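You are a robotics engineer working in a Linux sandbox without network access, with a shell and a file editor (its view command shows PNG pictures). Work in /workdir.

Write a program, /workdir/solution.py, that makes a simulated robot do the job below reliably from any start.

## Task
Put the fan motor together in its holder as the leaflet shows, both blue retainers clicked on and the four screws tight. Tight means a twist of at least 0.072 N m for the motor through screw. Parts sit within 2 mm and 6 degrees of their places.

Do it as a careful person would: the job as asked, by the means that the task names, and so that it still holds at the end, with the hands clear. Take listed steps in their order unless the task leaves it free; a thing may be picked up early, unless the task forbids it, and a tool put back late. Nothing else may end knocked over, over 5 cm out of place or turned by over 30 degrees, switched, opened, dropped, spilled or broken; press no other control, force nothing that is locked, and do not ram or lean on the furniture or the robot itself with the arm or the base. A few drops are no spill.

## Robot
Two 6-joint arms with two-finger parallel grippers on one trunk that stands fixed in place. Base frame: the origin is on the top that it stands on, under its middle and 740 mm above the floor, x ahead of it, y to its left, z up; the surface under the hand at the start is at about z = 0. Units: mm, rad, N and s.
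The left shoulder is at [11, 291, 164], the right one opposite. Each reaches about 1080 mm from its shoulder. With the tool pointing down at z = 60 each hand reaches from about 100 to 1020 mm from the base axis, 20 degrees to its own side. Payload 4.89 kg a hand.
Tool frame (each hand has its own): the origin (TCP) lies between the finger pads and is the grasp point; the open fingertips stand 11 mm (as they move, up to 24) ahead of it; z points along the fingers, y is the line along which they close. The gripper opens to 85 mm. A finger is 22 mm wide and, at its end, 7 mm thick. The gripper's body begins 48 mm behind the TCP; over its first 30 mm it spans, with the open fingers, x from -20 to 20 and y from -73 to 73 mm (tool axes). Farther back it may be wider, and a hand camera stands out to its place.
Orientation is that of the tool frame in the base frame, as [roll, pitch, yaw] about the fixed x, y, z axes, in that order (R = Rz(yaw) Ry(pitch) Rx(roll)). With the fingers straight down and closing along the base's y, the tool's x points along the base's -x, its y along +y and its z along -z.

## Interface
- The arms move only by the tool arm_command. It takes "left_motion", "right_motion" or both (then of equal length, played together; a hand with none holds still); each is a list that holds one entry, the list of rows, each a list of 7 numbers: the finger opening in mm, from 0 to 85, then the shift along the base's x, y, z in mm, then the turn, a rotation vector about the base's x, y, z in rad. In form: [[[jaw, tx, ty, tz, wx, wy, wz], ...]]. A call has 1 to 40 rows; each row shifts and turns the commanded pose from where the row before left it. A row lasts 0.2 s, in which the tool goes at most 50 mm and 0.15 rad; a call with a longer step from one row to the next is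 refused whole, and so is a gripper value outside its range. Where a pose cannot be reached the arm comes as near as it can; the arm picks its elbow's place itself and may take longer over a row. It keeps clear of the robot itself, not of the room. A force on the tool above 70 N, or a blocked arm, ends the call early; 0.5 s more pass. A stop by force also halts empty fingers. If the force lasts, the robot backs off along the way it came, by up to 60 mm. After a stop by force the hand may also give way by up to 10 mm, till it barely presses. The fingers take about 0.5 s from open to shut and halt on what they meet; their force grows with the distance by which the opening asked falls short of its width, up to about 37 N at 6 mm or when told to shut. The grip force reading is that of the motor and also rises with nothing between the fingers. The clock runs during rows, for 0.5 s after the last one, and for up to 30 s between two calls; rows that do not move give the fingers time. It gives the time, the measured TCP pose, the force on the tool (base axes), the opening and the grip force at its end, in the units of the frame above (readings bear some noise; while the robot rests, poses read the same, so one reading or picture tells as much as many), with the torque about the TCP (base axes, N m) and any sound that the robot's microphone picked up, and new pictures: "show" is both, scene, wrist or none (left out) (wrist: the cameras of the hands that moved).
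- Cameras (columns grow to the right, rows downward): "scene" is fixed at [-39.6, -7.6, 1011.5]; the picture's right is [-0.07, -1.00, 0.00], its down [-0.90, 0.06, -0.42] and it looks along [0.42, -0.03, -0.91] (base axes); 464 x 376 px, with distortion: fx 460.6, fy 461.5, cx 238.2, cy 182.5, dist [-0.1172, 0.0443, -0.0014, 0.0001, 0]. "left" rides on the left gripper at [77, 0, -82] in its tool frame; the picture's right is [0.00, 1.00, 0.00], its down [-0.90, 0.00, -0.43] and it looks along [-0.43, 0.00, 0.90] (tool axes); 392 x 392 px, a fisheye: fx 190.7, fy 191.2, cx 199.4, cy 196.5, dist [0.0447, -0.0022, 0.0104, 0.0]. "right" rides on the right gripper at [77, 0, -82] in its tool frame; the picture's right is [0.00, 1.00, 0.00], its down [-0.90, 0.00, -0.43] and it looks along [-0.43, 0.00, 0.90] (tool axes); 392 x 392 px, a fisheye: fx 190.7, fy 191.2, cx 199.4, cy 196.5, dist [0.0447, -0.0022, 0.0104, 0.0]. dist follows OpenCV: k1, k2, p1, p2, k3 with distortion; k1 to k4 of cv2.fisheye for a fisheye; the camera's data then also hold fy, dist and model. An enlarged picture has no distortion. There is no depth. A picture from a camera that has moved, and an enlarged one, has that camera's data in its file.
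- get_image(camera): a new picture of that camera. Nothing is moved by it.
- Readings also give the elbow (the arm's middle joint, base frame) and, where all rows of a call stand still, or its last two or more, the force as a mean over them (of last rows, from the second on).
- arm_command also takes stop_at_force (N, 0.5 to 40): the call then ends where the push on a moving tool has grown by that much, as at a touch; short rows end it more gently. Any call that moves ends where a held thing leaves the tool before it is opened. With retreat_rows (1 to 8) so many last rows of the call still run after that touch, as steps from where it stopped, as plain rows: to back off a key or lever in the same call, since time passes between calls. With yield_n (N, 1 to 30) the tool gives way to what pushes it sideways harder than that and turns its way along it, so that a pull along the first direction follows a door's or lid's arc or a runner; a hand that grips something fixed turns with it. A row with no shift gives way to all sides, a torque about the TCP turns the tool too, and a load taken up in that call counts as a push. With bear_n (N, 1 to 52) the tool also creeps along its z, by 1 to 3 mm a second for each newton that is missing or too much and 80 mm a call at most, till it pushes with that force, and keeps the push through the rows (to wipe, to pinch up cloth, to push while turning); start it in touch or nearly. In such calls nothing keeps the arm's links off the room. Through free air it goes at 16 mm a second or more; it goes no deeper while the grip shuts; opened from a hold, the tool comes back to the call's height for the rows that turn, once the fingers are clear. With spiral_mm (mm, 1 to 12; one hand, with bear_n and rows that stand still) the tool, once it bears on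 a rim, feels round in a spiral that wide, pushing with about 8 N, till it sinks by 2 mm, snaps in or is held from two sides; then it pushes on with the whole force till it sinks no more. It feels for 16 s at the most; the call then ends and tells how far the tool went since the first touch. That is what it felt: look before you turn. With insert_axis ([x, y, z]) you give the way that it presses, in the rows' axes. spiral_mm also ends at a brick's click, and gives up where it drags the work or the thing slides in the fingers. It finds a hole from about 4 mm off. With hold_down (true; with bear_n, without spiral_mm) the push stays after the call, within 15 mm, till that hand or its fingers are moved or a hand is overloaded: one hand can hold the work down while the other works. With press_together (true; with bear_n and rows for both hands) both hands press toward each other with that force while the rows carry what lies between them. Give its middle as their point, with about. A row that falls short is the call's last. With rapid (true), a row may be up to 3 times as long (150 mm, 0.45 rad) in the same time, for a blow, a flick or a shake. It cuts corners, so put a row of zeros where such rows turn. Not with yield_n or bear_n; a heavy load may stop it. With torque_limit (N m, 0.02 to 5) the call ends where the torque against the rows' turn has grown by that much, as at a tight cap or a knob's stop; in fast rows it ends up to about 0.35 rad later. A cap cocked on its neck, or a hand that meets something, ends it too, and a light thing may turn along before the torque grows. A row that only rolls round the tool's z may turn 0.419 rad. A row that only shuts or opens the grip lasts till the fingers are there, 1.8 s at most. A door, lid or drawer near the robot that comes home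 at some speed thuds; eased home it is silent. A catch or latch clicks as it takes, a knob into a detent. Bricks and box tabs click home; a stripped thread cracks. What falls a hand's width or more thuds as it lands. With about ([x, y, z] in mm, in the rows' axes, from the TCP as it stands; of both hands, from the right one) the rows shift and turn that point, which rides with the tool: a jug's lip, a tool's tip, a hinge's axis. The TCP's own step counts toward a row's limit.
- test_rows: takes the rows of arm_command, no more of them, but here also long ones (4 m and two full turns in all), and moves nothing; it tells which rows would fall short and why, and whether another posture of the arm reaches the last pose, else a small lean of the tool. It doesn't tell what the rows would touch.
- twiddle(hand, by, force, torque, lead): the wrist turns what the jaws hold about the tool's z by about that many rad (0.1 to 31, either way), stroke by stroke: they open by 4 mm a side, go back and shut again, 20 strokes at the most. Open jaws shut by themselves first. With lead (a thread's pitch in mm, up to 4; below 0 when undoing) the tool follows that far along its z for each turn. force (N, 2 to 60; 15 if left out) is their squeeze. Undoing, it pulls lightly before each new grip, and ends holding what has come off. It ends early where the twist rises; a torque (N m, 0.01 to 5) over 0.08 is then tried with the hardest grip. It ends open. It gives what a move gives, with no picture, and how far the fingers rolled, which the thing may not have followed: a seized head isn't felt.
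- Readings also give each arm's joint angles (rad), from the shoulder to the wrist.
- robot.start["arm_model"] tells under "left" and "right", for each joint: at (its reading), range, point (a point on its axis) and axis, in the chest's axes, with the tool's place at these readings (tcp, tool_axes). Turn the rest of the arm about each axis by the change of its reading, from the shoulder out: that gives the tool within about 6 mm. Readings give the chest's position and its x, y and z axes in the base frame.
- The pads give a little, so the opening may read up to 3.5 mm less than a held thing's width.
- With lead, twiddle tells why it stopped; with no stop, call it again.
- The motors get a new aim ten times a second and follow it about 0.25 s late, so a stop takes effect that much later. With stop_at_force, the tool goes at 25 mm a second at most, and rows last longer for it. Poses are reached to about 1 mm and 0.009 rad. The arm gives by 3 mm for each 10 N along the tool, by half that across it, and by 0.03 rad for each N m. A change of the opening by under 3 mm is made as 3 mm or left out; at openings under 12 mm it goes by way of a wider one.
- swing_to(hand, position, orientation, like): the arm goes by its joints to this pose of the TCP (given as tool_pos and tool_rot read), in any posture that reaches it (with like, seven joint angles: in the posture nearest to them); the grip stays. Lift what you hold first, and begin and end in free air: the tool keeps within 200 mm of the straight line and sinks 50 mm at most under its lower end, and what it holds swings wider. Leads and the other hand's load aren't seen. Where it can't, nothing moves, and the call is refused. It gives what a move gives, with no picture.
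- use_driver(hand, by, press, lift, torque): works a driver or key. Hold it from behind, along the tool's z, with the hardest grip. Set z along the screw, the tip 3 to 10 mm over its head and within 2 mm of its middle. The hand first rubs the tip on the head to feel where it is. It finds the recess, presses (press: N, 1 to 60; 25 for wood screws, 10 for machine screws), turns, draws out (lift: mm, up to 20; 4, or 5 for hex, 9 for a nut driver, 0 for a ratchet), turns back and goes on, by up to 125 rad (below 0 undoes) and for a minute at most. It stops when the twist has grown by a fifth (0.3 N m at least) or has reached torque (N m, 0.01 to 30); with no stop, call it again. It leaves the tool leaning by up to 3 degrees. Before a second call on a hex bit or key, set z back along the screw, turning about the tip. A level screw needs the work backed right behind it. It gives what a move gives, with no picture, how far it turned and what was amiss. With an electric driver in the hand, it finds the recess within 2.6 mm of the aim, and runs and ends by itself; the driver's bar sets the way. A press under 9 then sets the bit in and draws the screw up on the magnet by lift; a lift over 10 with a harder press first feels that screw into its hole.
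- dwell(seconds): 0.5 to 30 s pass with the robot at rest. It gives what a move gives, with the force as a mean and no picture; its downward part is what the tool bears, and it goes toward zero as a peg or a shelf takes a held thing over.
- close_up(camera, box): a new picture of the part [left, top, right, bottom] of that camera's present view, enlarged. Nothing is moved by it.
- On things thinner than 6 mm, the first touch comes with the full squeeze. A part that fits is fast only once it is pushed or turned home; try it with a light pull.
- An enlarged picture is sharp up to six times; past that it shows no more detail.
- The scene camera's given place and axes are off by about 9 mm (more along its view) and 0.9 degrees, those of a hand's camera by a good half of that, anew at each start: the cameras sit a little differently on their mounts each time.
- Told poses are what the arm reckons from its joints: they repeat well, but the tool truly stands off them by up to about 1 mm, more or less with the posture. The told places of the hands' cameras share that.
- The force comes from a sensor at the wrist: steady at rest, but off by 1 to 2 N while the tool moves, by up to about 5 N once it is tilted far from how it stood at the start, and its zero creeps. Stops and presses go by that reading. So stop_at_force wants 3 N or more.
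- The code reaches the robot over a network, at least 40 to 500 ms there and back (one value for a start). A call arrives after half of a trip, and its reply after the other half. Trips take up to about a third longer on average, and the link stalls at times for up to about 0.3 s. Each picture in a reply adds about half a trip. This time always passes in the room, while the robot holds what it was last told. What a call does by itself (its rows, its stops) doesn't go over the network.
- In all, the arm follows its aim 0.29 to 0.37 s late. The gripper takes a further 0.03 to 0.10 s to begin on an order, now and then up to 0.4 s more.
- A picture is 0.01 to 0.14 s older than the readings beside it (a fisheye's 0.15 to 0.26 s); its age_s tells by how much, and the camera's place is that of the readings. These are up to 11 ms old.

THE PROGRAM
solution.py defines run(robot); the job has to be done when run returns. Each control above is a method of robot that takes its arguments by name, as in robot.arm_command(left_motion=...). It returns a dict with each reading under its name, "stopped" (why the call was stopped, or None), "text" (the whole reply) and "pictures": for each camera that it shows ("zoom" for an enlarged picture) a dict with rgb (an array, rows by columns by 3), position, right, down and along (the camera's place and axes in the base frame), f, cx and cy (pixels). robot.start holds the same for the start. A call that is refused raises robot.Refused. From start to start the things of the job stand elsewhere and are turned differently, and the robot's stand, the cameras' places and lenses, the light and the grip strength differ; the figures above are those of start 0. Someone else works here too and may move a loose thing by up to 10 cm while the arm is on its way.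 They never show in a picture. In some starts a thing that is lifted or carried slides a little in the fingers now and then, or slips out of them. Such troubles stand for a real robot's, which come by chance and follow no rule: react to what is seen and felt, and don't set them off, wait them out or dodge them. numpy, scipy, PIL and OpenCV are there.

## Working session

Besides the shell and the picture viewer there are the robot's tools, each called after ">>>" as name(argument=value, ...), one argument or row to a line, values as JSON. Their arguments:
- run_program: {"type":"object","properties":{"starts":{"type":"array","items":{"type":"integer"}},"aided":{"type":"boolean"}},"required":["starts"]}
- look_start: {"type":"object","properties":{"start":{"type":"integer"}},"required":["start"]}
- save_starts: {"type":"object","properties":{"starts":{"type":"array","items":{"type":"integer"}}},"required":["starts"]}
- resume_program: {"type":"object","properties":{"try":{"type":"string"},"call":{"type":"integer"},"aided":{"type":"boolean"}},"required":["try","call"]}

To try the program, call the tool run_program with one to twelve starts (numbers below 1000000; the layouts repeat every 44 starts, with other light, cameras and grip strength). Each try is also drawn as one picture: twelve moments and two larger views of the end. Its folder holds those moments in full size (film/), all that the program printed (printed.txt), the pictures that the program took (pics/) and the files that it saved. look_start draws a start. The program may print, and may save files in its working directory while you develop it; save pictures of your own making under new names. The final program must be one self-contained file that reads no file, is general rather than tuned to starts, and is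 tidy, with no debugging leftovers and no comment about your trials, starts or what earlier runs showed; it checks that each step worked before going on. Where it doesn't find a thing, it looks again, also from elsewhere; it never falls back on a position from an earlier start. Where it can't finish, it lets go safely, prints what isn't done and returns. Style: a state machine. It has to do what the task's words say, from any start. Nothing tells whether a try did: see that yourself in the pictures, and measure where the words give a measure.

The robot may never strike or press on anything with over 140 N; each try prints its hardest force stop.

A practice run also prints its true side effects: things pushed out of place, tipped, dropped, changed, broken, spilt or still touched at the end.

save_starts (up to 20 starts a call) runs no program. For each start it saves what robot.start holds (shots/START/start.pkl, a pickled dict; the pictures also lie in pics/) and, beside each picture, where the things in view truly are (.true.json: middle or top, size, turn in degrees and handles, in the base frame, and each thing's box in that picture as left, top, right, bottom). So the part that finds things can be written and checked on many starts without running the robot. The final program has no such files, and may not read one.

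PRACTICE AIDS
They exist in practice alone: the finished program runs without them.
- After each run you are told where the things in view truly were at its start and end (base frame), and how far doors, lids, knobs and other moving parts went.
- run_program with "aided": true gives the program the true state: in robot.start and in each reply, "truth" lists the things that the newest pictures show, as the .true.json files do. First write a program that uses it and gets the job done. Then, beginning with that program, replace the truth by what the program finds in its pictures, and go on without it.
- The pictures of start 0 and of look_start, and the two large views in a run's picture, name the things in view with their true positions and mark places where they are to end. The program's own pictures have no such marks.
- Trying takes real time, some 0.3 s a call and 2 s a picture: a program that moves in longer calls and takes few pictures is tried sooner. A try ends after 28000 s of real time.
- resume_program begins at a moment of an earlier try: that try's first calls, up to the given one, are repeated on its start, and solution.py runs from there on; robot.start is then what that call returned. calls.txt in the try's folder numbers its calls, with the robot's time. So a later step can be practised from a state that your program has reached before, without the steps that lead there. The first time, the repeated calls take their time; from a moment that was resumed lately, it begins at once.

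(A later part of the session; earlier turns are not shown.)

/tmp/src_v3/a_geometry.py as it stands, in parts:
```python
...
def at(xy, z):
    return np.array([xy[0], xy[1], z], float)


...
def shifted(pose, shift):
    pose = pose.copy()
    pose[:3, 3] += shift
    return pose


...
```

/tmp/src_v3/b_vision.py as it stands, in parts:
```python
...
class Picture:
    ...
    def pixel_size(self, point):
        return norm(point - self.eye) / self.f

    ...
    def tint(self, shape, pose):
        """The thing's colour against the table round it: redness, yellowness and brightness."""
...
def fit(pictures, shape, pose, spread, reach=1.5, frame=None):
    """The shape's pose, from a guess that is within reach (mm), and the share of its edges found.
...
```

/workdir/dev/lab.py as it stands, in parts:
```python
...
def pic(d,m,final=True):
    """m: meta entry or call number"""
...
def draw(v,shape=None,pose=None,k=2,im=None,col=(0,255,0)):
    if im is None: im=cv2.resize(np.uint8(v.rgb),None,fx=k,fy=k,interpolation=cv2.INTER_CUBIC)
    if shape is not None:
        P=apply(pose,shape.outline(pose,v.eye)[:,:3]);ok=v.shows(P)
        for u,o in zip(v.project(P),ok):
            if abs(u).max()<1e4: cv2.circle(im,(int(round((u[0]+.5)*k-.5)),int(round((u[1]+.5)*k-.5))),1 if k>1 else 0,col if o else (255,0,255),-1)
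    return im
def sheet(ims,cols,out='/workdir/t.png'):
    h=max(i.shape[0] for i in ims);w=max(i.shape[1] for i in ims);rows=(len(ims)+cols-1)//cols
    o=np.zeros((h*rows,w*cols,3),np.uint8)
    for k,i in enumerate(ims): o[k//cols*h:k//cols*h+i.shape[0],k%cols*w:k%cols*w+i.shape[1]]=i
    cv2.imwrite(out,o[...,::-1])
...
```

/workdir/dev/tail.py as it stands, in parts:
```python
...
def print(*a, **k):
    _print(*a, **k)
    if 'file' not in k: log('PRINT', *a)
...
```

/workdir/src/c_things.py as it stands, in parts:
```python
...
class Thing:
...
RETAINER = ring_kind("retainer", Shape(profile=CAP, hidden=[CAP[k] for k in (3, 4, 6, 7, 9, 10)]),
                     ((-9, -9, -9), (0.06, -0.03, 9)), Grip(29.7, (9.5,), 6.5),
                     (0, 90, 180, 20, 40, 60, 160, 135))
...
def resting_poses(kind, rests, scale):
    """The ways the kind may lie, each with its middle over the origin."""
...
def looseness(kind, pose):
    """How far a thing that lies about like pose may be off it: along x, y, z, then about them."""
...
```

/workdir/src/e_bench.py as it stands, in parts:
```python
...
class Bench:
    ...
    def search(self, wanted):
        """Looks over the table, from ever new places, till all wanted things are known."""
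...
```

```bash
cd /workdir && W=260 ./lg 029_start52 910 1020 | grep -v "nominal\|measure" | sed 's/  */ /g; s/ foot \[[^]]*\] mid / /' | cut -c1-230; echo; W=260 ./lg 029_start52 1020 1250 | grep -v "nominal\|measure\|locate retainer \[\]" | sed 's/  */ /g; s/ foot \[[^]]*\] mid / /' | cut -c1-200
```

```text
 910 2084.1 sighted rotor [320.29 -25.51 86.58] yaw -0.0 tilt 0.3 sc 0.63 miss [-0.83 0.1 0.58] | TRUE [320.0, -25.0, 86.0] yaw 45.0 tilt 0 z [8.0, 164.0] d=[ 0.29 -0.51 0.58]
 910 2084.1 == STATE PICK 17 retainer cpu 118
 914 2106.7 grasp left [ 299.78 -377.79 26.73] [-0. 0.] held [ 0. 0. 26.73] 
 915 2106.7 examined retainer [ 299.96 -378.04 5.5 ] yaw 0.0 tilt 0.0 sc 0.70 | TRUE [299.0, -378.0, 5.0] yaw -24.0 tilt 0 z [0.0, 11.0] d=[ 0.96 -0.04 0.5 ]
 917 2112.1 grasp left [ 299.96 -378.04 26.73] [-0. 0.] held [ 0. 0. 26.73] 
 922 2122.1 load left in tool [ 0.45 0.12 26.59] retainer [ 299.45 -378.29 62.81] yaw 0.1 tilt 0.2 sc 0.76 | TRUE [299.0, -378.0, 63.0] yaw -24.0 tilt 0 z [57.0, 68.0] d=[ 0.45 -0.29 -0.19]
 922 2122.1 == STATE PLACE 17 retainer cpu 124
 926 2130.5 PRINT place: the retainer slipped out of the left hand
 926 2130.5 == STATE RECOVER 17 retainer cpu 124
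 927 2132.0 == STATE CONFIRM 17 retainer cpu 124
 933 2142.0 sighted retainer [321.13 -27.26 119.07] yaw 0.8 tilt 0.1 sc 0.32 miss [ 0. -1.65 1.57] 
 941 2160.0 locate retainer []
 941 2160.0 seek retainer [320.76 -25.3 80. ] -> None 
 941 2160.0 PRINT confirm: the retainer does not sit in its place
 941 2160.0 == STATE RECOVER 17 retainer cpu 142
 942 2178.7 == STATE FIND 17 retainer cpu 142
 976 2226.6 locate retainer ['0.73 t179 a-22 [ 300. -155. 3.]', '0.72 t179 a-30 [ 300. -155. 3.]', '0.51 t0 a0 [ 300. -155. 6.]']
 976 2226.6 seek retainer [ 299.78 -153.11 5.5 ] -> retainer [ 299.77 -154.62 3.27] yaw -7.9 tilt 179.2 sc 0.73 
 976 2226.6 found retainer [ 299.77 -154.62 3.27] yaw -7.9 tilt 179.2 sc 0.73
 984 2246.7 sighted rotor [320.39 -25. 86.85] yaw -0.0 tilt 0.1 sc 0.63 miss [-0.74 0.61 0.85] 
 984 2246.7 == STATE PICK 17 retainer cpu 144
 988 2263.3 grasp right [ 310. -153.15 24.95] [ 8.28 -44.32] held [-3.86 0. 18.85] INDIRECT
 992 2267.6 locate retainer ['0.77 t180 a132 [ 299. -154. 8.]', '0.71 t178 a94 [ 299. -153. 4.]', '0.54 t0 a0 [ 299. -153. 6.]']
 992 2267.6 examined retainer [ 299.29 -153.56 8.42] yaw 163.7 tilt 179.8 sc 0.73 
 994 2274.2 grasp right [ 312.23 -150.72 24.83] [ 12.3 -45.11] held [ 1.62 0. 17.08] INDIRECT
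 995 2274.2 examined retainer [ 299.55 -153.75 8.4 ] yaw 163.7 tilt 179.6 sc 0.73 
 997 2279.7 grasp right [ 312.46 -150.72 24.8 ] [ 13.17 -45.33] held [ 1.56 0. 17.07] INDIRECT
1005 2296.1 load right in tool [ 1.58 0.19 16.71] retainer [ 299.17 -153.44 67.39] yaw -166.8 tilt 179.6 sc 0.65 | TRUE [298.0, -154.0, 64.0] yaw -69.0 tilt 180 z [59.0, 70.0] d=[1.17 0.56 3.39]
1005 2296.1 == STATE PUT_ASIDE 17 retainer cpu 151
1012 2320.6 == STATE PICK 17 retainer cpu 155
1014 2326.7 grasp right [ 252.2 -172.2 24.85] [-45. -45.] held [ 9.12 0. 23.05] INDIRECT
1018 2331.2 locate retainer ['0.17 t0 a0 [ 238. -161. 6.]', '0.17 t24 a147 [ 240. -161. 12.]']
1018 2331.2 PRINT pick: the retainer is no longer where it was seen
1018 2331.2 == STATE RECOVER 17 retainer cpu 156
1019 2333.9 == STATE FIND 17 retainer cpu 156

1091 2484.0 seek retainer [21.27 25.94 15.73] -> None | TRUE [241.0, -163.0, 15.0] yaw -135.0 tilt 90 z [0.0, 29.0] d=[-219.73 188.94 0.73]
1099 2501.7 seek retainer [ 18.9 -38.17 15.74] -> None | TRUE [241.0, -163.0, 15.0] yaw -135.0 tilt 90 z [0.0, 29.0] d=[-222.1 124.83 0.74]
1107 2519.7 seek retainer [19.1 36.72 15.74] -> None | TRUE [241.0, -163.0, 15.0] yaw -135.0 tilt 90 z [0.0, 29.0] d=[-221.9 199.72 0.74]
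1147 2580.7 locate retainer ['0.51 t90 a-44 [ 242. -164. 17.]', '0.45 t90 a-45 [ 241. -165. 16.]', '0.22 t40 a-41 [ 241. -162. 25.]']
1147 2580.7 seek retainer [ 242.16 -166.09 5.5 ] -> None | TRUE [241.0, -163.0, 15.0] yaw -135.0 tilt 90 z [0.0, 29.0] d=[ 1.16 -3.09 -9.5 ]
1167 2635.6 PRINT find: no retainer is to be seen
1167 2635.6 == STATE RECOVER 17 retainer cpu 265
1168 2657.0 == STATE FIND 17 retainer cpu 265
1202 2703.7 locate retainer ['0.53 t90 a-44 [ 242. -164. 16.]', '0.44 t90 a-45 [ 242. -164. 17.]', '0.22 t40 a-45 [ 241. -162. 24.]']
1202 2703.7 seek retainer [ 243.46 -166.43 5.5 ] -> retainer [ 242.03 -163.79 16.23] yaw -43.4 tilt 89.7 sc 0.53 | TRUE [241.0, -163.0, 15.0] yaw -135.0 tilt 90 z [0.0, 29.0] d=[ 1.03 -0.79 1.23]
1202 2703.7 found retainer [ 242.03 -163.79 16.23] yaw -43.4 tilt 89.7 sc 0.53
1208 2715.2 sighted rotor [320.53 -24.86 86.73] yaw -0.0 tilt 0.1 sc 0.64 miss [-0.6 0.75 0.73] | TRUE [320.0, -25.0, 86.0] yaw 45.0 tilt 0 z [8.0, 164.0] d=[0.53 0.14 0.73]
1208 2715.2 == STATE PICK 17 retainer cpu 268
1210 2723.1 grasp right [ 254.35 -175.8 27.59] [135.74 44.7 ] held [-8.13 0. 24.07] INDIRECT
1214 2727.5 locate retainer ['0.70 t92 a-44 [ 241. -163. 15.]', '0.67 t91 a-44 [ 241. -163. 15.]', '0.46 t40 a-62 [ 244. -165. 13.]']
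1214 2727.5 examined retainer [ 241.14 -163.31 14.84] yaw 136.2 tilt 92.0 sc 0.53 | TRUE [241.0, -163.0, 15.0] yaw -135.0 tilt 90 z [0.0, 29.0] d=[ 0.14 -0.31 -0.16]
1214 2727.5 PRINT pick: neither hand can get at the retainer
1214 2727.5 == STATE RECOVER 17 retainer cpu 270
1215 2730.9 == STATE FIND 17 retainer cpu 270
1221 2742.1 sighted rotor [320.46 -25.18 86.66] yaw -0.0 tilt 0.1 sc 0.83 miss [-0.67 0.43 0.66] | TRUE [320.0, -25.0, 86.0] yaw 45.0 tilt 0 z [8.0, 164.0] d=[ 0.46 -0.18 0.66]
1221 2742.1 == STATE PICK 17 retainer cpu 270
1221 2742.1 == STATE NUDGE 17 retainer cpu 271
1236 2788.8 locate retainer ['0.70 t179 a-54 [ 268. -183. 2.]', '0.69 t179 a-34 [ 268. -183. 3.]', '0.50 t0 a0 [ 268. -183. 6.]']
1236 2788.8 seek retainer [ 273.14 -163.31 14.84] -> retainer [ 267.9 -182.98 2.31] yaw -94.0 tilt 178.6 sc 0.70 
1236 2788.8 == STATE FIND 17 retainer cpu 274
1242 2800.6 sighted rotor [320.23 -24.97 86.73] yaw -0.0 tilt 0.3 sc 0.65 miss [-0.89 0.64 0.73] 
1242 2800.6 == STATE PICK 17 retainer cpu 274
1244 2810.2 grasp right [ 281.72 -177.79 21.82] [ 20.95 -59.64] held [-4.61 0. 19.85] INDIRECT
1248 2814.4 locate retainer ['0.28 t0 a0 [ 265. -183. 6.]']
1248 2814.4 PRINT pick: the retainer is no longer where it was seen
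1248 2814.4 == STATE RECOVER 17 retainer cpu 276
1249 2817.2 == STATE FIND 17 retainer cpu 276
```

```bash
cd /workdir && cat dev/lab.py; W=260 ./lg 029_start52 1004 1020 a | sed 's/  */ /g' | cut -c1-200
```

```text
import glob,pickle,sys,time,os,json
for f in sorted(glob.glob('/workdir/src/[a-z]_*.py')):
    exec(compile(open(f).read(),f,'exec'))
np.set_printoptions(precision=2,suppress=True,linewidth=200)
KINDS={k.name:k for k in [HOLDER,LEAFLET,DRIVER,*FIXTURES,*LOOSE]}
NAME={'rear end shield':REAR_SHIELD,'wound stator':STATOR,'front end shield':FRONT_SHIELD,'motor rotor':ROTOR,'black spacer sleeve':SLEEVE,'oil felt ring':FELT,'bronze bush':BUSH,'red thrust washer':WASHER,'blue bearing retainer':RETAINER,'motor through screw':SCREW}
class FakeHand:
    def __init__(s,**k): s.__dict__.update(k)
_M={}
def meta(d):
    if d not in _M: _M[d]=pickle.load(open(f'/workdir/runs/{d}/meta.pkl','rb'))
    return _M[d]
def pic(d,m,final=True):
    """m: meta entry or call number"""
    M=meta(d)
    if not isinstance(m,dict): m=[q for q in M if q['n']==m][0]
    fs=sorted(glob.glob(f'/workdir/runs/{d}/pics/*_zoom.json'),key=lambda f:int(os.path.basename(f).split('_')[0]))
    b=fs[len(fs)-len(M)+[q['n'] for q in M].index(m['n'])][:-5]
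    data=json.load(open(b+'.json'));data['rgb']=cv2.imread(b+'.png')[...,::-1]
    c=[q for q in M if q['side']==m['side']][-1] if final else m
    p=Picture(data,FakeHand(told=m['told'],opening=m['opening'],mount=c['mount'],bias=c['bias'],shift=c['shift']));p.m=m
    return p
def state(d,n):
    fs=sorted((int(f.split('_')[-1][:-4]),f) for f in glob.glob(f'/workdir/runs/{d}/state_*.pkl'))
    s=pickle.load(open([f for k,f in fs if k<=n][-1],'rb'))
    for k in ('things','stack'): s[k]=[Thing(KINDS[a],b) for a,b in s[k] if a in KINDS]
    return s
def draw(v,shape=None,pose=None,k=2,im=None,col=(0,255,0)):
    if im is None: im=cv2.resize(np.uint8(v.rgb),None,fx=k,fy=k,interpolation=cv2.INTER_CUBIC)
    if shape is not None:
        P=apply(pose,shape.outline(pose,v.eye)[:,:3]);ok=v.shows(P)
        for u,o in zip(v.project(P),ok):
            if abs(u).max()<1e4: cv2.circle(im,(int(round((u[0]+.5)*k-.5)),int(round((u[1]+.5)*k-.5))),1 if k>1 else 0,col if o else (255,0,255),-1)
    return im
def sheet(ims,cols,out='/workdir/t.png'):
    h=max(i.shape[0] for i in ims);w=max(i.shape[1] for i in ims);rows=(len(ims)+cols-1)//cols
    o=np.zeros((h*rows,w*cols,3),np.uint8)
    for k,i in enumerate(ims): o[k//cols*h:k//cols*h+i.shape[0],k%cols*w:k%cols*w+i.shape[1]]=i
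    cv2.imwrite(out,o[...,::-1])
def show(t):
    p=t.pose;a=p[:3,2];return '%s foot %s mid %s yaw %.1f tilt %.1f az %.0f sc %.2f'%(t.kind.name,p[:3,3],t.middle,np.degrees(yaw_of(p)),np.degrees(tilt_of(p)),np.degrees(np.arctan2(a[1],a[0])),t.score)
1004 2296.1 . arm r 7 [ 311.9 -150.6 83.5] [ 13. -45.] F [-0.4 2. 0.6] w 29.5 g 38.7 
1004 2296.1 nominal [ 1.7 0. 16.65]
1005 2296.1 load right in tool [ 1.58 0.19 16.71] retainer foot [ 299.2 -153.41 72.89] mid [ 299.17 -153.44 67.39] yaw -166.8 tilt 179.6 sc 0.65 | TRUE [298.0, -154.0, 64.0] yaw -69.0 tilt 180 z [59.0
1005 2296.1 == STATE PUT_ASIDE 17 retainer cpu 151
1007 2308.2 . arm r 26 [ 228.9 -148.8 82.2] [-45. 45.] F [-3.4 2.4 0.6] w 29.5 g 38.9 
1008 2311.3 . arm r 10 {'stop_at_force': 5} [ 228.8 -148.7 43. ] [-45. 45.] F [-3.4 2.1 0.8] w 29.5 g 38.5 
1009 2314.8 . arm r 16 {'stop_at_force': 4} [ 229. -148.5 28.4] [-45. 45.] F [-3.7 1.4 1.2] w 29.5 g 39.2 TOUCH 
1010 2316.3 . arm r 6 {'stop_at_force': 4} [ 229. -148.5 28.4] [-45. 45.] F [-3.3 1.8 0.9] w 29.5 g 38.6 TOUCH 
1011 2318.5 . arm r 2 [ 229. -148.5 28.3] [-45. 45.] F [-3.4 1.6 0.5] w 38.5 g 0.0 
1012 2320.6 . arm r 5 [ 228.5 -149. 83.9] [-45. 45.] F [-3.3 2. 0.3] w 38.5 g 0.0 
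1012 2320.6 == STATE PICK 17 retainer cpu 155
1014 2326.7 . arm r 20 [ 252.4 -172.6 83.6] [-45. -45.] F [ 0.2 -1.2 -0.3] w 38.5 g 0.0 
1014 2326.7 grasp right [ 252.2 -172.2 24.85] [-45. -45.] held [ 9.12 0. 23.05] INDIRECT
1015 2326.7 measure retainer 0.55 tint [-0.13 -0.16 -0.76]
1017 2331.2 . arm r 10 [ 302. -123.5 83.7] [-45. -45.] F [ 0. -1.6 0.1] w 38.5 g 0.0 
1018 2331.2 locate retainer ['0.17 t0 a0 [ 238. -161. 6.]', '0.17 t24 a147 [ 240. -161. 12.]']
1018 2331.2 PRINT pick: the retainer is no longer where it was seen
1018 2331.2 == STATE RECOVER 17 retainer cpu 156
1019 2333.9 . arm r 2 [ 302. -123.5 83.7] [-45. -45.] F [ 0.2 -1.5 -0.1] w 0.0 g 31.3 
1019 2333.9 == STATE FIND 17 retainer cpu 156
```

```bash
cd /workdir && cat src/b_vision.py; sed -n 1,75p src/a_geometry.py
```

```text
# ---------------------------------------------------------------- pictures

def fingertip(opening):
    """How far the fingertips stand ahead of the TCP."""
    return np.sqrt(57.5 ** 2 - (opening / 2 - 5.5) ** 2) - 33.0


def camera_pose(data):
    u, _, vt = np.linalg.svd(np.array([data["right"], data["down"], data["along"]], float).T)
    pose = posed(data["position"])
    pose[:3, :3] = u @ vt
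    return pose


class Picture:
    """An enlarged picture of a hand's camera, with the hand's pose and opening at the time."""

    def __init__(self, data, hand):
        self.rgb = np.asarray(data["rgb"], np.float32)
        self.smooth = cv2.GaussianBlur(self.rgb, (0, 0), 0.7)
        self.f, self.centre = data["f"], np.array([data["cx"], data["cy"]])
        self.told, self.hand = camera_pose(data), hand
        self.told_tool, self.opening = hand.told, hand.opening
        self.correct()

    def correct(self):
        """Takes over the hand's present calibration."""
        self.tool = shifted(self.told_tool, self.hand.shift)
        self.camera = shifted(self.told, self.hand.shift - self.hand.bias) @ self.hand.mount
        self.eye = self.camera[:3, 3]

    def project(self, points):
        v = (np.asarray(points, float) - self.eye) @ self.camera[:3, :3]
        return self.centre + self.f * v[..., :2] / np.maximum(v[..., 2:], 1.0)

    def pixel_size(self, point):
        return norm(point - self.eye) / self.f

    def inside(self, pixels):
        return ((pixels > 1) & (pixels < np.array(self.rgb.shape[1::-1]) - 2)).all(-1)

    def shows(self, points):
        """Which points are in the picture and not behind the hand's own fingers."""
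        tool = inverse(self.tool)
        p, eye = apply(tool, points)[:, None], apply(tool, self.eye)
        share = (p[..., :1] - np.array([[-11], [0], [11]])) / (p[..., :1] - eye[0] + 1e-6)
        sight = p + (eye - p) * np.clip(share, 0, 1)
        back = fingertip(self.opening) - sight[..., 2]
        aside = np.abs(sight[..., 1]) - self.opening / 2
        finger = (back > -1) & (aside > -0.3) & (aside < np.where(back > 17, 33, 9))
        behind = ((finger | (back > 68)) & (np.abs(sight[..., 0]) < 11.1)).any(1)
        return self.inside(self.project(points)) & ~behind

    def outline(self, shape, pose):
        outline = shape.outline(pose, self.eye)
        return outline[self.shows(apply(pose, outline[:, :3]))]

    def sample(self, pixels):
        q = np.asarray(pixels, np.float32)
        return cv2.remap(self.smooth, q[..., 0], q[..., 1], cv2.INTER_LINEAR,
                         borderMode=cv2.BORDER_REPLICATE)

    def edges(self, outline, reach):
        """For each outline point the edge found across it: its pixel, normal and weight."""
        uv = self.project(outline[:, :3])
        along = unit(self.project(outline[:, :3] + 0.1 * outline[:, 3:]) - uv)
        normal = along[:, ::-1] * [-1, 1]
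        steps = np.arange(-reach - 1, reach + 1.01, 0.5)
        across = uv[:, None] + normal[:, None] * steps[None, :, None]
        profile = sum(self.sample(across + along[:, None] * side) for side in (-1.5, 0, 1.5)) / 3
        slope = np.linalg.norm(profile[:, 2:] - profile[:, :-2], axis=2)
        peak = (slope[:, 1:-1] >= slope[:, 2:]) & (slope[:, 1:-1] > slope[:, :-2])
        score = slope[:, 1:-1] * peak * np.exp(-0.5 * (steps[2:-2] / (0.7 * reach)) ** 2)
        i, k = np.arange(len(uv)), score.argmax(1) + 1
        a, b, c = slope[i, k - 1], slope[i, k], slope[i, k + 1]
        shift = steps[k + 1] + 0.5 * np.clip(0.5 * (a - c) / np.minimum(a - 2 * b + c, -1e-6), -1, 1)
        contrast = b / (profile[i, k + 1].mean(1) + 20)
        weight = (score.max(1) > 0) * (contrast > 0.04) * np.minimum(contrast / 0.15, 1)
        return uv + normal * shift[:, None], normal, weight

    def edge_field(self, pixels, spacing):
        """The edges at a grid of pixels that lie spacing apart: complex numbers whose angle is
        twice that of the edge's normal, and whose length is near 1 on a clear edge."""
        blurred = cv2.GaussianBlur(self.rgb, (0, 0), max(0.4 * spacing, 0.5))
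        image = cv2.remap(blurred, *np.float32(pixels).transpose(2, 0, 1), cv2.INTER_LINEAR)
        first, second = (cv2.Sobel(np.log(image + 25), cv2.CV_32F, *order, scale=1 / 8)
                         for order in ((0, 1), (1, 0)))
        gradient = first + 1j * second
        valid = cv2.erode(np.uint8(self.inside(pixels)), np.ones((3, 3)))
        return valid * (gradient ** 2).sum(2) / ((np.abs(gradient) ** 2).sum(2) + 0.003)

    def tint(self, shape, pose):
        """The thing's colour against the table round it: redness, yellowness and brightness."""
        skin = apply(pose, shape.showing(shape.skin, apply(inverse(pose), self.eye))[:, :3])
        radius = np.linalg.norm(shape.edges[:, :2], axis=1).max()
        table = np.vstack([circle(radius + gap, 0, pose[:2, 3])[:, :3] for gap in (6, 14, 30)])
        colours = [np.log(self.sample(self.project(p[self.shows(p)])[None])[0] + 12)
                   if self.shows(p).any() else np.zeros((1, 3)) for p in (skin, table)]
        own, ground = (c @ np.array([[1, -1, 0], [0, 1, -1], [0, 1, 0]]).T for c in colours)
        ground = ground[ground[:, :2].sum(1) <= np.median(ground[:, :2].sum(1))]
        return np.median(own, 0) - np.median(ground, 0)


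def adjust(pictures, shape, pose_of, spread, reaches, near=0.8):
    """Finds the parameters (0 give or take spread) that lay the shape on the pictures' edges.

    Returns them, and the share of the outline that then lies near an edge (pixels)."""
    spread = np.array(spread, float)
    free, x, share = np.flatnonzero(spread), np.zeros(len(spread)), 0.0
    for reach in reaches:
        pose = pose_of(x)
        outlines = [(picture, picture.outline(shape, pose)) for picture in pictures]
        seen = [(picture, outline[:, :3], *picture.edges(placed(outline, pose), reach))
                for picture, outline in outlines if len(outline) > 8]
        if not seen:
            return x, 0.0

        def misses(x):
            pose = pose_of(x)
            return np.concatenate([((picture.project(apply(pose, points)) - pixel) * normal).sum(1)
                                   for picture, points, pixel, normal, _ in seen])

        found, miss = np.concatenate([s[4] for s in seen]), misses(x)
        slopes = 100 * np.stack([misses(x + trial / 100) - miss for trial in np.diag(spread)[free]], 1)
        step = np.zeros(len(free))
        for _ in range(6):
            weight = 0.3 * found / (1 + ((miss + slopes @ step) / max(0.4, reach / 5)) ** 2)
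            step = -np.linalg.solve((slopes.T * weight) @ slopes + np.eye(len(free)),
                                    (slopes.T * weight) @ miss + x[free] / spread[free])
        x[free] += step * spread[free]
        share = float(np.mean(np.sqrt(found) * (np.abs(misses(x)) < near)))
    return x, share


def fit(pictures, shape, pose, spread, reach=1.5, frame=None):
    """The shape's pose, from a guess that is within reach (mm), and the share of its edges found.

    spread: how far the guess may be off along and about the axes of frame."""
    frame = posed(apply(pose, shape.middle)) if frame is None else frame
    size = pictures[0].pixel_size(apply(pose, shape.middle))
    reaches = [*np.geomspace(max(reach / size, 2), 2, 5), max(1.5, 0.25 / size)]
    x, share = adjust(pictures, shape, lambda x: nudged(pose, x, frame), spread, reaches,
                      max(0.8, 0.2 / size))
    return nudged(pose, x, frame), share


def search(picture, shape, poses, half, scale, count=1):
    """Slides each of the poses level by up to half; gives the best (score, pose) of count places."""
    n, eye, centre = int(half / scale), picture.eye, apply(poses[0], shape.middle)
    traces = []
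    for pose in poses:
        whole = placed(shape.outline(pose, eye), pose)
        outline = whole[whole[:, 2] < 0.3 * centre[2] + 0.7 * eye[2]]
        p, q = (eye + (v - eye) * (centre[2] - eye[2]) / (v[:, 2:] - eye[2])
                for v in (outline[:, :3], outline[:, :3] + 0.1 * outline[:, 3:]))
        weights = np.complex64(-(unit((q - p)[:, :2]) @ [1, -1j]) ** 2 / len(whole))
        traces.append((np.rint((p - centre)[:, :2] / scale).astype(int), weights))
    margin = max(np.abs(cells).max(initial=0) for cells, _ in traces)
    steps = np.arange(-margin - n, margin + n + 1) * scale
    level = centre + np.stack(np.meshgrid(steps, steps, [0.0], indexing="ij"), -1)[:, :, 0]
    field = picture.edge_field(picture.project(level), scale / picture.pixel_size(centre))
    windows = sliding_window_view(np.complex64(field), (2 * n + 1, 2 * n + 1))
    scores = np.array([np.tensordot(weights, windows[tuple((cells + margin).T)], 1).real
                       for cells, weights in traces])
    best = scores.max(0)
    peaks = np.argwhere(best == cv2.dilate(best, np.ones((9, 9))))
    return [(float(best[i, k]), shifted(poses[scores[:, i, k].argmax()], at([i - n, k - n], 0) * scale))
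            for i, k in peaks[np.argsort(-best[tuple(peaks.T)])[:count]]]


def rate(picture, shape, pose, moves, scale):
    """How well the outline lies on the picture's edges after each of many small moves of the pose."""
    spacing = max(scale / picture.pixel_size(apply(pose, shape.middle)), 1)
    columns, rows = (np.arange(0, size, spacing) for size in picture.rgb.shape[1::-1])
    field = picture.edge_field(np.stack(np.meshgrid(columns, rows), -1), spacing)
    outline = placed(picture.outline(shape, pose), pose)
    p, q = (picture.project(v @ moves[:, :3, :3].transpose(0, 2, 1) + moves[:, None, :3, 3])
            for v in (outline[:, :3], outline[:, :3] + 0.1 * outline[:, 3:]))
    cells = np.clip(np.rint(p / spacing), 0, [len(columns) - 1, len(rows) - 1]).astype(int)
    match = -(unit(q - p) @ [-1j, 1]) ** 2 * field[cells[..., 1], cells[..., 0]]
    return match.real.sum(1) / max(len(outline), 20)
import heapq
import itertools
from dataclasses import dataclass, replace
from enum import Enum

import cv2
import numpy as np
from numpy.lib.stride_tricks import sliding_window_view
from scipy.spatial.distance import cdist
from scipy.spatial.transform import Rotation

PI = np.pi
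UP = np.array([0.0, 0.0, 1.0])


class Trouble(Exception):
    """A step did not go as planned; the state machine decides what follows."""


# ---------------------------------------------------------------- geometry
# A pose is a 4 x 4 matrix; lengths are in mm, angles in rad.

def norm(v):
    return float(np.linalg.norm(v))


def unit(v):
    return v / (np.linalg.norm(v, axis=-1, keepdims=True) + 1e-12)


def wrap(angle, period=2 * PI):
    return (angle + period / 2) % period - period / 2


def at(xy, z):
    return np.array([xy[0], xy[1], z], float)


def turn(vector):
    return cv2.Rodrigues(np.array(vector, float))[0]


def posed(position, yaw=0.0, tilt=0.0):
    """The pose at position whose z is tilted towards the azimuth yaw."""
    pose = np.eye(4)
    pose[:3, :3], pose[:3, 3] = turn([0, 0, yaw]) @ turn([0, tilt, 0]), position
    return pose


def tool_pose(position, yaw, lean=0.0):
    """Fingers down, turned by yaw, then leant about their closing line (> 0: camera low)."""
    return posed(position, yaw, PI - lean)


def yaw_and_lean(tool):
    yaw = np.arctan2(-tool[0, 1], tool[1, 1])
    return yaw, np.arctan2(tool[0, 2] * np.cos(yaw) + tool[1, 2] * np.sin(yaw), -tool[2, 2])


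def shifted(pose, shift):
    pose = pose.copy()
    pose[:3, 3] += shift
    return pose


def apply(pose, points):
    return np.asarray(points, float) @ pose[:3, :3].T + pose[:3, 3]


def inverse(pose):
    return np.linalg.inv(pose)


def nudged(pose, change, frame):
    """The pose shifted by change[:3] and turned by change[3:6], along and about frame's axes."""
```

```bash
cd /workdir && cat > /tmp/v.py <<'E'
exec(open('/workdir/dev/lab.py').read())
d='029_start52'
ims=[]
for n in (992,1015,1018,1211,1245,1248,1233,1236):
    try: p=pic(d,n)
    except Exception as e: print(n,'none');continue
    ims.append(cv2.resize(np.uint8(p.rgb),(392,392)))
    print(n,p.eye,p.m['who'],p.rgb.shape)
sheet(ims,4)
E
python /tmp/v.py
```

```text
992 [ 322.4  -221.84  193.37] examine (392, 392, 3)
1015 [ 254.71 -175.2   192.66] examine (392, 392, 3)
1018 [ 304.3  -125.9   192.56] examine (392, 392, 3)
1211 [ 334.02 -250.86   88.8 ] examine (392, 392, 3)
1245 [ 310.58 -167.35  184.88] examine (392, 392, 3)
1248 [ 335.58 -232.55  185.88] examine (392, 392, 3)
1233 [ 206.22 -214.39  354.41] seek (392, 392, 3)
1236 [ 205.92 -114.09  354.61] seek (392, 392, 3)
```

View /workdir/t.png

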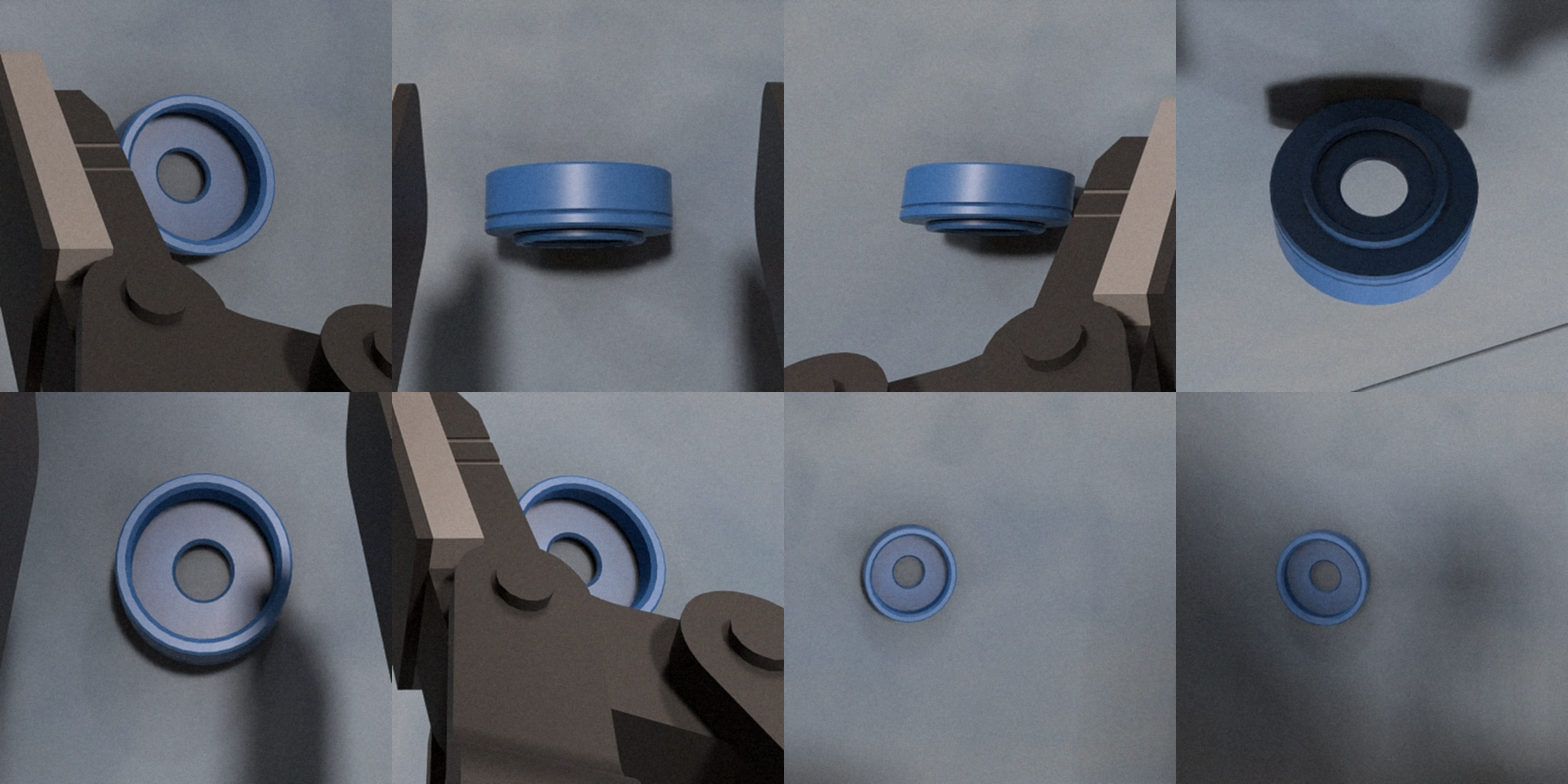

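```bash
cd /workdir && cat > /tmp/v.py <<'E'
exec(open('/workdir/dev/lab.py').read())
d='029_start52'
ims=[]
for a,b,c in ((1015,1018,[241,-163,15]),(1245,1248,[268,-183,5])):
    ps=[pic(d,a),pic(d,b)]
    print(ps[0].m['point'])
    for p in ps:
        for rest in RETAINER.rests[:3]:
            scale = max(min(RETAINER.span / 24, 1.8), min(p.pixel_size(at(c, 0)), 0.8))
            poses = [shifted(pose, at(p.m['point'], 0)) for pose in resting_poses(RETAINER, [rest], scale)]
            sc,pose=search(p,RETAINER.shape,poses,10+scale,scale,1)[0]
            pose2,share=fit([p],RETAINER.shape,pose,looseness(RETAINER,pose),2*scale)
            print(np.degrees(rest[0]),'%.2f %.2f'%(sc,share),Thing(RETAINER,pose2).middle,p.tint(RETAINER.shape,pose2))
            if (a==1015 and rest is RETAINER.rests[1]) or (a==1245 and rest is RETAINER.rests[2]): ims.append(draw(p,RETAINER.shape,pose2,k=1))
sheet(ims,4)
E
python /tmp/v.py; sed -n 75,170p src/a_geometry.py
```

```text
[ 240. -160.   15.]
0.0 0.32 0.26 [ 237.84 -160.77    5.5 ] [-0.18 -0.21 -0.23]
90.0 0.56 0.57 [ 242.15 -163.45   14.99] [-0.13 -0.15 -0.76]
180.0 0.32 0.17 [ 238.52 -160.37    5.5 ] [ 0.01 -0.   -0.26]
0.0 0.25 0.00 [ 240.   -159.33    5.5 ] [ 0.   -0.01 -0.07]
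90.0 0.54 0.00 [ 242.66 -163.33   15.  ] [ 0.04  0.05 -5.  ]
180.0 0.27 0.02 [ 241.11 -158.17    5.5 ] [ 0.   -0.01 -0.04]
[ 267.9  -182.98    2.31]
0.0 0.70 0.31 [ 268.3  -182.08    5.5 ] [ 0.01 -0.07  0.07]
90.0 0.27 0.26 [ 278.19 -177.64   15.01] [ 0.02  0.   -0.61]
180.0 0.86 0.59 [ 266.88 -181.96    5.47] [-0.08 -0.12  0.1 ]
0.0 0.37 0.00 [ 267.24 -182.98    5.5 ] [ 0.05  0.06 -5.04]
90.0 0.30 0.00 [ 263.24 -180.32   15.  ] [ 0.06  0.06 -5.05]
180.0 0.43 0.00 [ 266.57 -181.65    5.5 ] [ 0.06  0.06 -5.06]
    """The pose shifted by change[:3] and turned by change[3:6], along and about frame's axes."""
    move = posed(change[:3])
    move[:3, :3] = turn(change[3:6])
    return frame @ move @ inverse(frame) @ pose


def yaw_of(pose):
    return np.arctan2(pose[1, 0], pose[0, 0])


def tilt_of(pose):
    return np.arccos(np.clip(pose[2, 2], -1, 1))


def grid(*ranges):
    return np.array(list(itertools.product(*ranges)), float)


# An outline is an array of edge points, one row each: x, y, z and the edge's direction.

def circle(radius, z, centre=(0.0, 0.0), n=None):
    n = n or 4 * int(2.5 + radius / 2)
    a = 2 * PI * (np.arange(n) + 0.5) / n
    return np.stack([centre[0] + radius * np.cos(a), centre[1] + radius * np.sin(a),
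                     np.full(n, z), -np.sin(a), np.cos(a), np.zeros(n)], 1)


def line(a, b, n=None):
    a, b = np.array(a, float), np.array(b, float)
    n = n or int(2 + norm(b - a) / 6)
    t = (np.arange(n)[:, None] + 0.5) / n
    return np.hstack([a + (b - a) * t, np.tile(unit(b - a), (n, 1))])


def rectangle(half_x, half_y, z, centre=(0.0, 0.0)):
    corners = [(centre[0] + i * half_x, centre[1] + k * half_y, z)
               for i, k in ((1, 1), (-1, 1), (-1, -1), (1, -1), (1, 1))]
    return np.vstack([line(a, b) for a, b in zip(corners, corners[1:])])


def placed(outline, pose):
    return np.hstack([apply(pose, outline[:, :3]), outline[:, 3:] @ pose[:3, :3].T])


def fourfold(*pieces):
    return np.vstack([placed(np.vstack(pieces), posed(0.0, k * PI / 2)) for k in range(4)])


class Shape:
    """What a camera sees of a thing: fixed edges, and those of a solid of revolution about z,
    whose profile is a list of (radius, height) corners."""

    def __init__(self, *edges, profile=(), hidden=(), skin=None):
        self.profile = np.array(profile, float).reshape(-1, 2)
        rims = [circle(*corner) for corner in profile if corner[0] > 0 and corner not in hidden]
        self.edges = np.vstack([*edges, *rims])
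        self.middle = self.edges[:, :3].mean(0)
        self.section = np.zeros((2300, 330), np.uint8)
        if profile:
            cv2.fillPoly(self.section, [np.int32(self.profile * 10 + 10.5)], 1)
            self.section = cv2.erode(self.section, np.ones((3, 3)))
        sides = zip(self.profile, np.roll(self.profile, 1, 0))
        self.skin = skin if skin is not None else np.vstack(
            [circle(*(a + b) / 2) for a, b in sides if norm(a - b) > 1 and a[0] + b[0] > 0])

    def showing(self, points, eye):
        steps = np.geomspace(0.4, 70, 24)[:, None]
        sight = points[:, None, :3] + unit(eye - points[:, None, :3]) * steps
        row = np.clip(sight[..., 2] * 10 + 10.5, 0, 2299).astype(int)
        column = np.clip(np.hypot(sight[..., 0], sight[..., 1]) * 10 + 10.5, 0, 329).astype(int)
        return points[~self.section[row, column].any(1)]

    def outline(self, pose, eye):
        """The edges that show from eye with the thing at pose, in the thing's own frame."""
        eye = apply(inverse(pose), eye)
        pieces, distance = [self.edges], norm(eye[:2])
        for (r, low), (r2, high) in zip(self.profile, self.profile[1:]):
            if r == r2 and high > low + 2 and distance > r + 5:
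                for a in np.arctan2(eye[1], eye[0]) + np.arccos(r / distance) * np.array([1, -1]):
                    ends = [(r * np.cos(a), r * np.sin(a), z) for z in (low, high)]
                    pieces.append(line(*ends, n=int(2 + (high - low) / 3)))
        return self.showing(np.vstack(pieces), eye)


def ring(inner, outer, height, inner_bevel, outer_bevel):
    i, o = inner_bevel, outer_bevel
    return Shape(profile=[(inner, i), (inner + i, 0), (outer - o, 0), (outer, o), (outer, height - o),
                          (outer - o, height), (inner + i, height), (inner, height - i)])


def block(half_x, half_y, height, *details):
    skin = rectangle(0.7 * half_x, 0.7 * half_y, height)
    return Shape(rectangle(half_x, half_y, height), *details, skin=skin)
```

View /workdir/t.png

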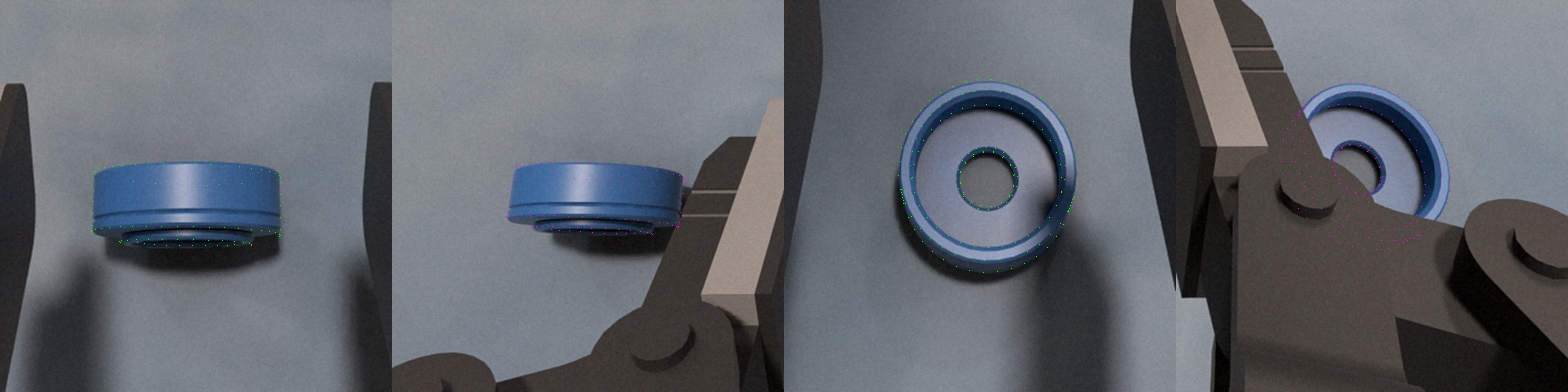

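```bash
cd /workdir && W=260 ./lg 029_start52 1208 1216 a | sed 's/  */ /g' | cut -c1-220; sed -n 1,200p dev/plan.py | head -n 90
```

```text
1208 2715.2 measure rotor 0.64 tint [ 0.07 0.19 -0.49]
1208 2715.2 sighted rotor foot [320.46 -24.98 8.73] mid [320.53 -24.86 86.73] yaw -0.0 tilt 0.1 sc 0.64 miss [-0.6 0.75 0.73] | TRUE [320.0, -25.0, 86.0] yaw 45.0 tilt 0 z [8.0, 164.0] d=[0.53 0.14 0.73]
1208 2715.2 == STATE PICK 17 retainer cpu 268
1210 2723.1 . arm r 24 [ 255.5 -175.4 84.5] [136. 45.] F [ 0.2 -1.7 1. ] w 38.9 g 0.1 
1210 2723.1 grasp right [ 254.35 -175.8 27.59] [135.74 44.7 ] held [-8.13 0. 24.07] INDIRECT
1211 2723.1 measure retainer 0.64 tint [-0.09 -0.05 -0.6 ]
1213 2727.5 . arm r 10 [ 206.4 -225.6 84.5] [136. 45.] F [ 0.1 -1.6 1.1] w 38.9 g 0.0 
1214 2727.5 locate retainer ['0.70 t92 a-44 [ 241. -163. 15.]', '0.67 t91 a-44 [ 241. -163. 15.]', '0.46 t40 a-62 [ 244. -165. 13.]']
1214 2727.5 examined retainer foot [ 237.17 -159.5 15.03] mid [ 241.14 -163.31 14.84] yaw 136.2 tilt 92.0 sc 0.53 | TRUE [241.0, -163.0, 15.0] yaw -135.0 tilt 90 z [0.0, 29.0] d=[ 0.14 -0.31 -0.16]
1214 2727.5 PRINT pick: neither hand can get at the retainer
1214 2727.5 == STATE RECOVER 17 retainer cpu 270
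1215 2730.9 . arm r 2 [ 206.4 -225.6 84.5] [136. 45.] F [ 0.3 -1.7 1.2] w 0.0 g 31.3 
1215 2730.9 == STATE FIND 17 retainer cpu 270
exec(open('/workdir/dev/lab.py').read())
import copy
T=pickle.load(open('/workdir/dev/truth20.pkl','rb'))
class Fake:
    class Refused(Exception): pass
    def __init__(s,n):
        s.start=pickle.load(open(f'/workdir/shots/{n}/start.pkl','rb')); s.r={k:v for k,v in s.start.items() if k!='pictures'}; s.r['stopped']=None; s.n=0; s.rows=0; s.hold={}
    def test_rows(s,**k): return {'text':'ok'}
    def arm_command(s,left_motion=None,right_motion=None,**k):
        side='left' if left_motion else 'right'; r=s.r=dict(s.r); s.n+=1
        p=np.array(r[side+'_tool_pos'],float);R=Rotation.from_euler('xyz',r[side+'_tool_rot'])
        for row in (left_motion or right_motion)[0]:
            p=p+row[1:4];R=Rotation.from_rotvec(row[4:])*R; s.rows+=1
        r[side+'_tool_pos']=p;r[side+'_tool_rot']=R.as_euler('xyz');r[side+'_gripper_width']=max(row[0],s.hold.get(side,0));r[side+'_grip_force']=20
        return r
def true_thing(t):
    k=NAME[t['name']];tilt=np.radians(t['tilt']);yaw=np.radians(t['yaw'])
    if t['tilt']<3: return Thing(k,posed(at(t['centre'],max(t['centre'][2]-k.height/2,0) if t['centre'][2]-k.height/2>2 else 0),yaw))
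    p=posed([0,0,0],yaw-PI/2 if k is ROTOR else -PI/2,tilt);return Thing(k,shifted(p,np.array(t['centre'])-Thing(k,p).middle))
def setup(n,shift=(0,0)):
    f=Fake(n);job=Job(f);b=job.bench
    sc=[true_thing(t) for t in T[n] if t['name'] in NAME and NAME[t['name']] is not SCREW]
    screws=[t['centre'] for t in T[n] if NAME.get(t['name']) is SCREW]
    h=np.array([screws[0][0]-90,min((-75,-25,25,75),key=lambda y:sum(min(abs(c[1]-(y-210+o)) for o in (45,15,-15,-45)) for c in screws))])+shift
    for t in sc: t.pose=shifted(t.pose,at(shift,0))
    b.add(Thing(HOLDER,posed(at(h,0))))
    for k,o in ((SCREW_BLOCK,(90,-210)),(DRIVER_STAND,(100,-360)),(ROTOR_STAND,(85,245)),(BATTEN,(-15,-285))): b.add(Thing(k,posed(at(h+o,0))))
    b.things+=sc
    b.things.append(Thing(LEAFLET,posed(at(h+(219,0),0),0,np.radians(35))))
    return f,job,b

def trial(n,shift=(0,0)):
    f,job,b=setup(n,np.array(shift));notes=[];t0=time.time()
    h=b.known(HOLDER)[0]
    if any(shift) and any(gap(balls_at(t.middle[None],0),b.room)<t.kind.radius for t in b.things if t.kind.grip): return None
    def check(hand): pass
    Hand.check_load=check
    try:
        for side,x,y,yaw in sum(ROUNDS,[]):
            b.hands[side].jaw=0.
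            if not b.travel(b.hands[side],tool_pose([x,y,350],yaw)): notes.append(f'post{side,x,y}')
        for t in b.things:
            if t.kind.grip and t.kind not in (DRIVER,SCREW):
                x,y=np.clip(t.middle[:2],(280,-330),(450,330));hand=b.hands[1 if y>0 else -1]
                if sum(b.travel(hand,tool_pose([x+q,y+s,275],0)) for s in (-50,50) for q in (0,90))<2: notes.append(f'seek{x,y}')
        for job.done,step in enumerate(STEPS):
            for k in range(3):
                if not b.known(step.kind): notes.append('absent '+step.kind.name);break
                thing=b.choose(step.kind)
                if not thing:
                    thing=b.known(step.kind)[-1]; h0={s:q.pose for s,q in b.hands.items()}
                    b.seek=lambda kind,p,*a: (notes.append(f'NUDGE {kind.name} {thing.middle.round()} to {p.round()}'),Thing(kind,posed(at(p,0))))[1]
                    b.nudge(thing);continue
                g=b.approach(thing);hand=g.hand;hover=hand.pose[2,3];b.refused=[]
                hand.slide(g.tool[:3,3]-hand.pose[:3,3]);f.hold[hand.side]=thing.kind.grip.width;hand.grip(thing.kind.grip.squeeze)
                hand.load=Thing(thing.kind,g.held);b.things.remove(thing);hand.slide((hover-hand.pose[2,3])*UP)
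                off=(inverse(g.tool)@thing.pose)[:3,3]-g.held[:3,3]
                if not g.direct or abs(g.held[0,3])>5 and step.kind is not ROTOR or norm(off)>1.5: notes.append('%s%s x%.0f l%.0f %s%s'%('' if g.direct else 'IND ',thing.kind.name,apply(g.held,thing.kind.grip.heights[0]*UP)[0],np.degrees(yaw_and_lean(g.tool)[1]),hand.side[0],thing.middle[:2].round()))
                if g.direct and thing.kind is step.kind: break
                b.put_aside(hand);f.hold={}
            if not hand.load: b.stack.append(Thing(step.kind,job.home));continue
            if step.kind is DRIVER:
                for sc in [t for t in b.stack if t.kind is SCREW]:
                    b.bring(hand,[posed(apply(sc.pose,[0,0,52]),hand.coordinates(hand.pose)[3])],b.ceiling(sc.middle)+15)
            job.hand=hand;job.shaft_top=job.home[:3,3]
            b.lower=lambda hand,e,home: hand.slide(home-hand.foot)
            job.place();f.hold={};hand.grip(hand.jaw)
            home=job.home
            class P: pass
            hand.look=lambda *a: None
            b.view(hand,Thing(step.kind,home),max(b.ceiling(home[:3,3]),Thing(step.kind,home).top)+45)
            b.stack.append(Thing(step.kind,home))
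        for hand in b.hands.values():
            if not b.park(hand): notes.append('nopark')
    except Trouble as e: notes.append(f'TROUBLE {job.done} {e} at {thing.middle.round()}')
    return f'{n} {shift} h={h.middle[:2]} t={time.time()-t0:.0f} rows={f.rows} {notes}'
if __name__=='__main__':
    for a in sys.argv[1:]:
        v=[int(x) for x in a.split(',')]
        r=trial(v[0],tuple(v[1:]) or (0,0))
        if r: print(r,flush=True)
```

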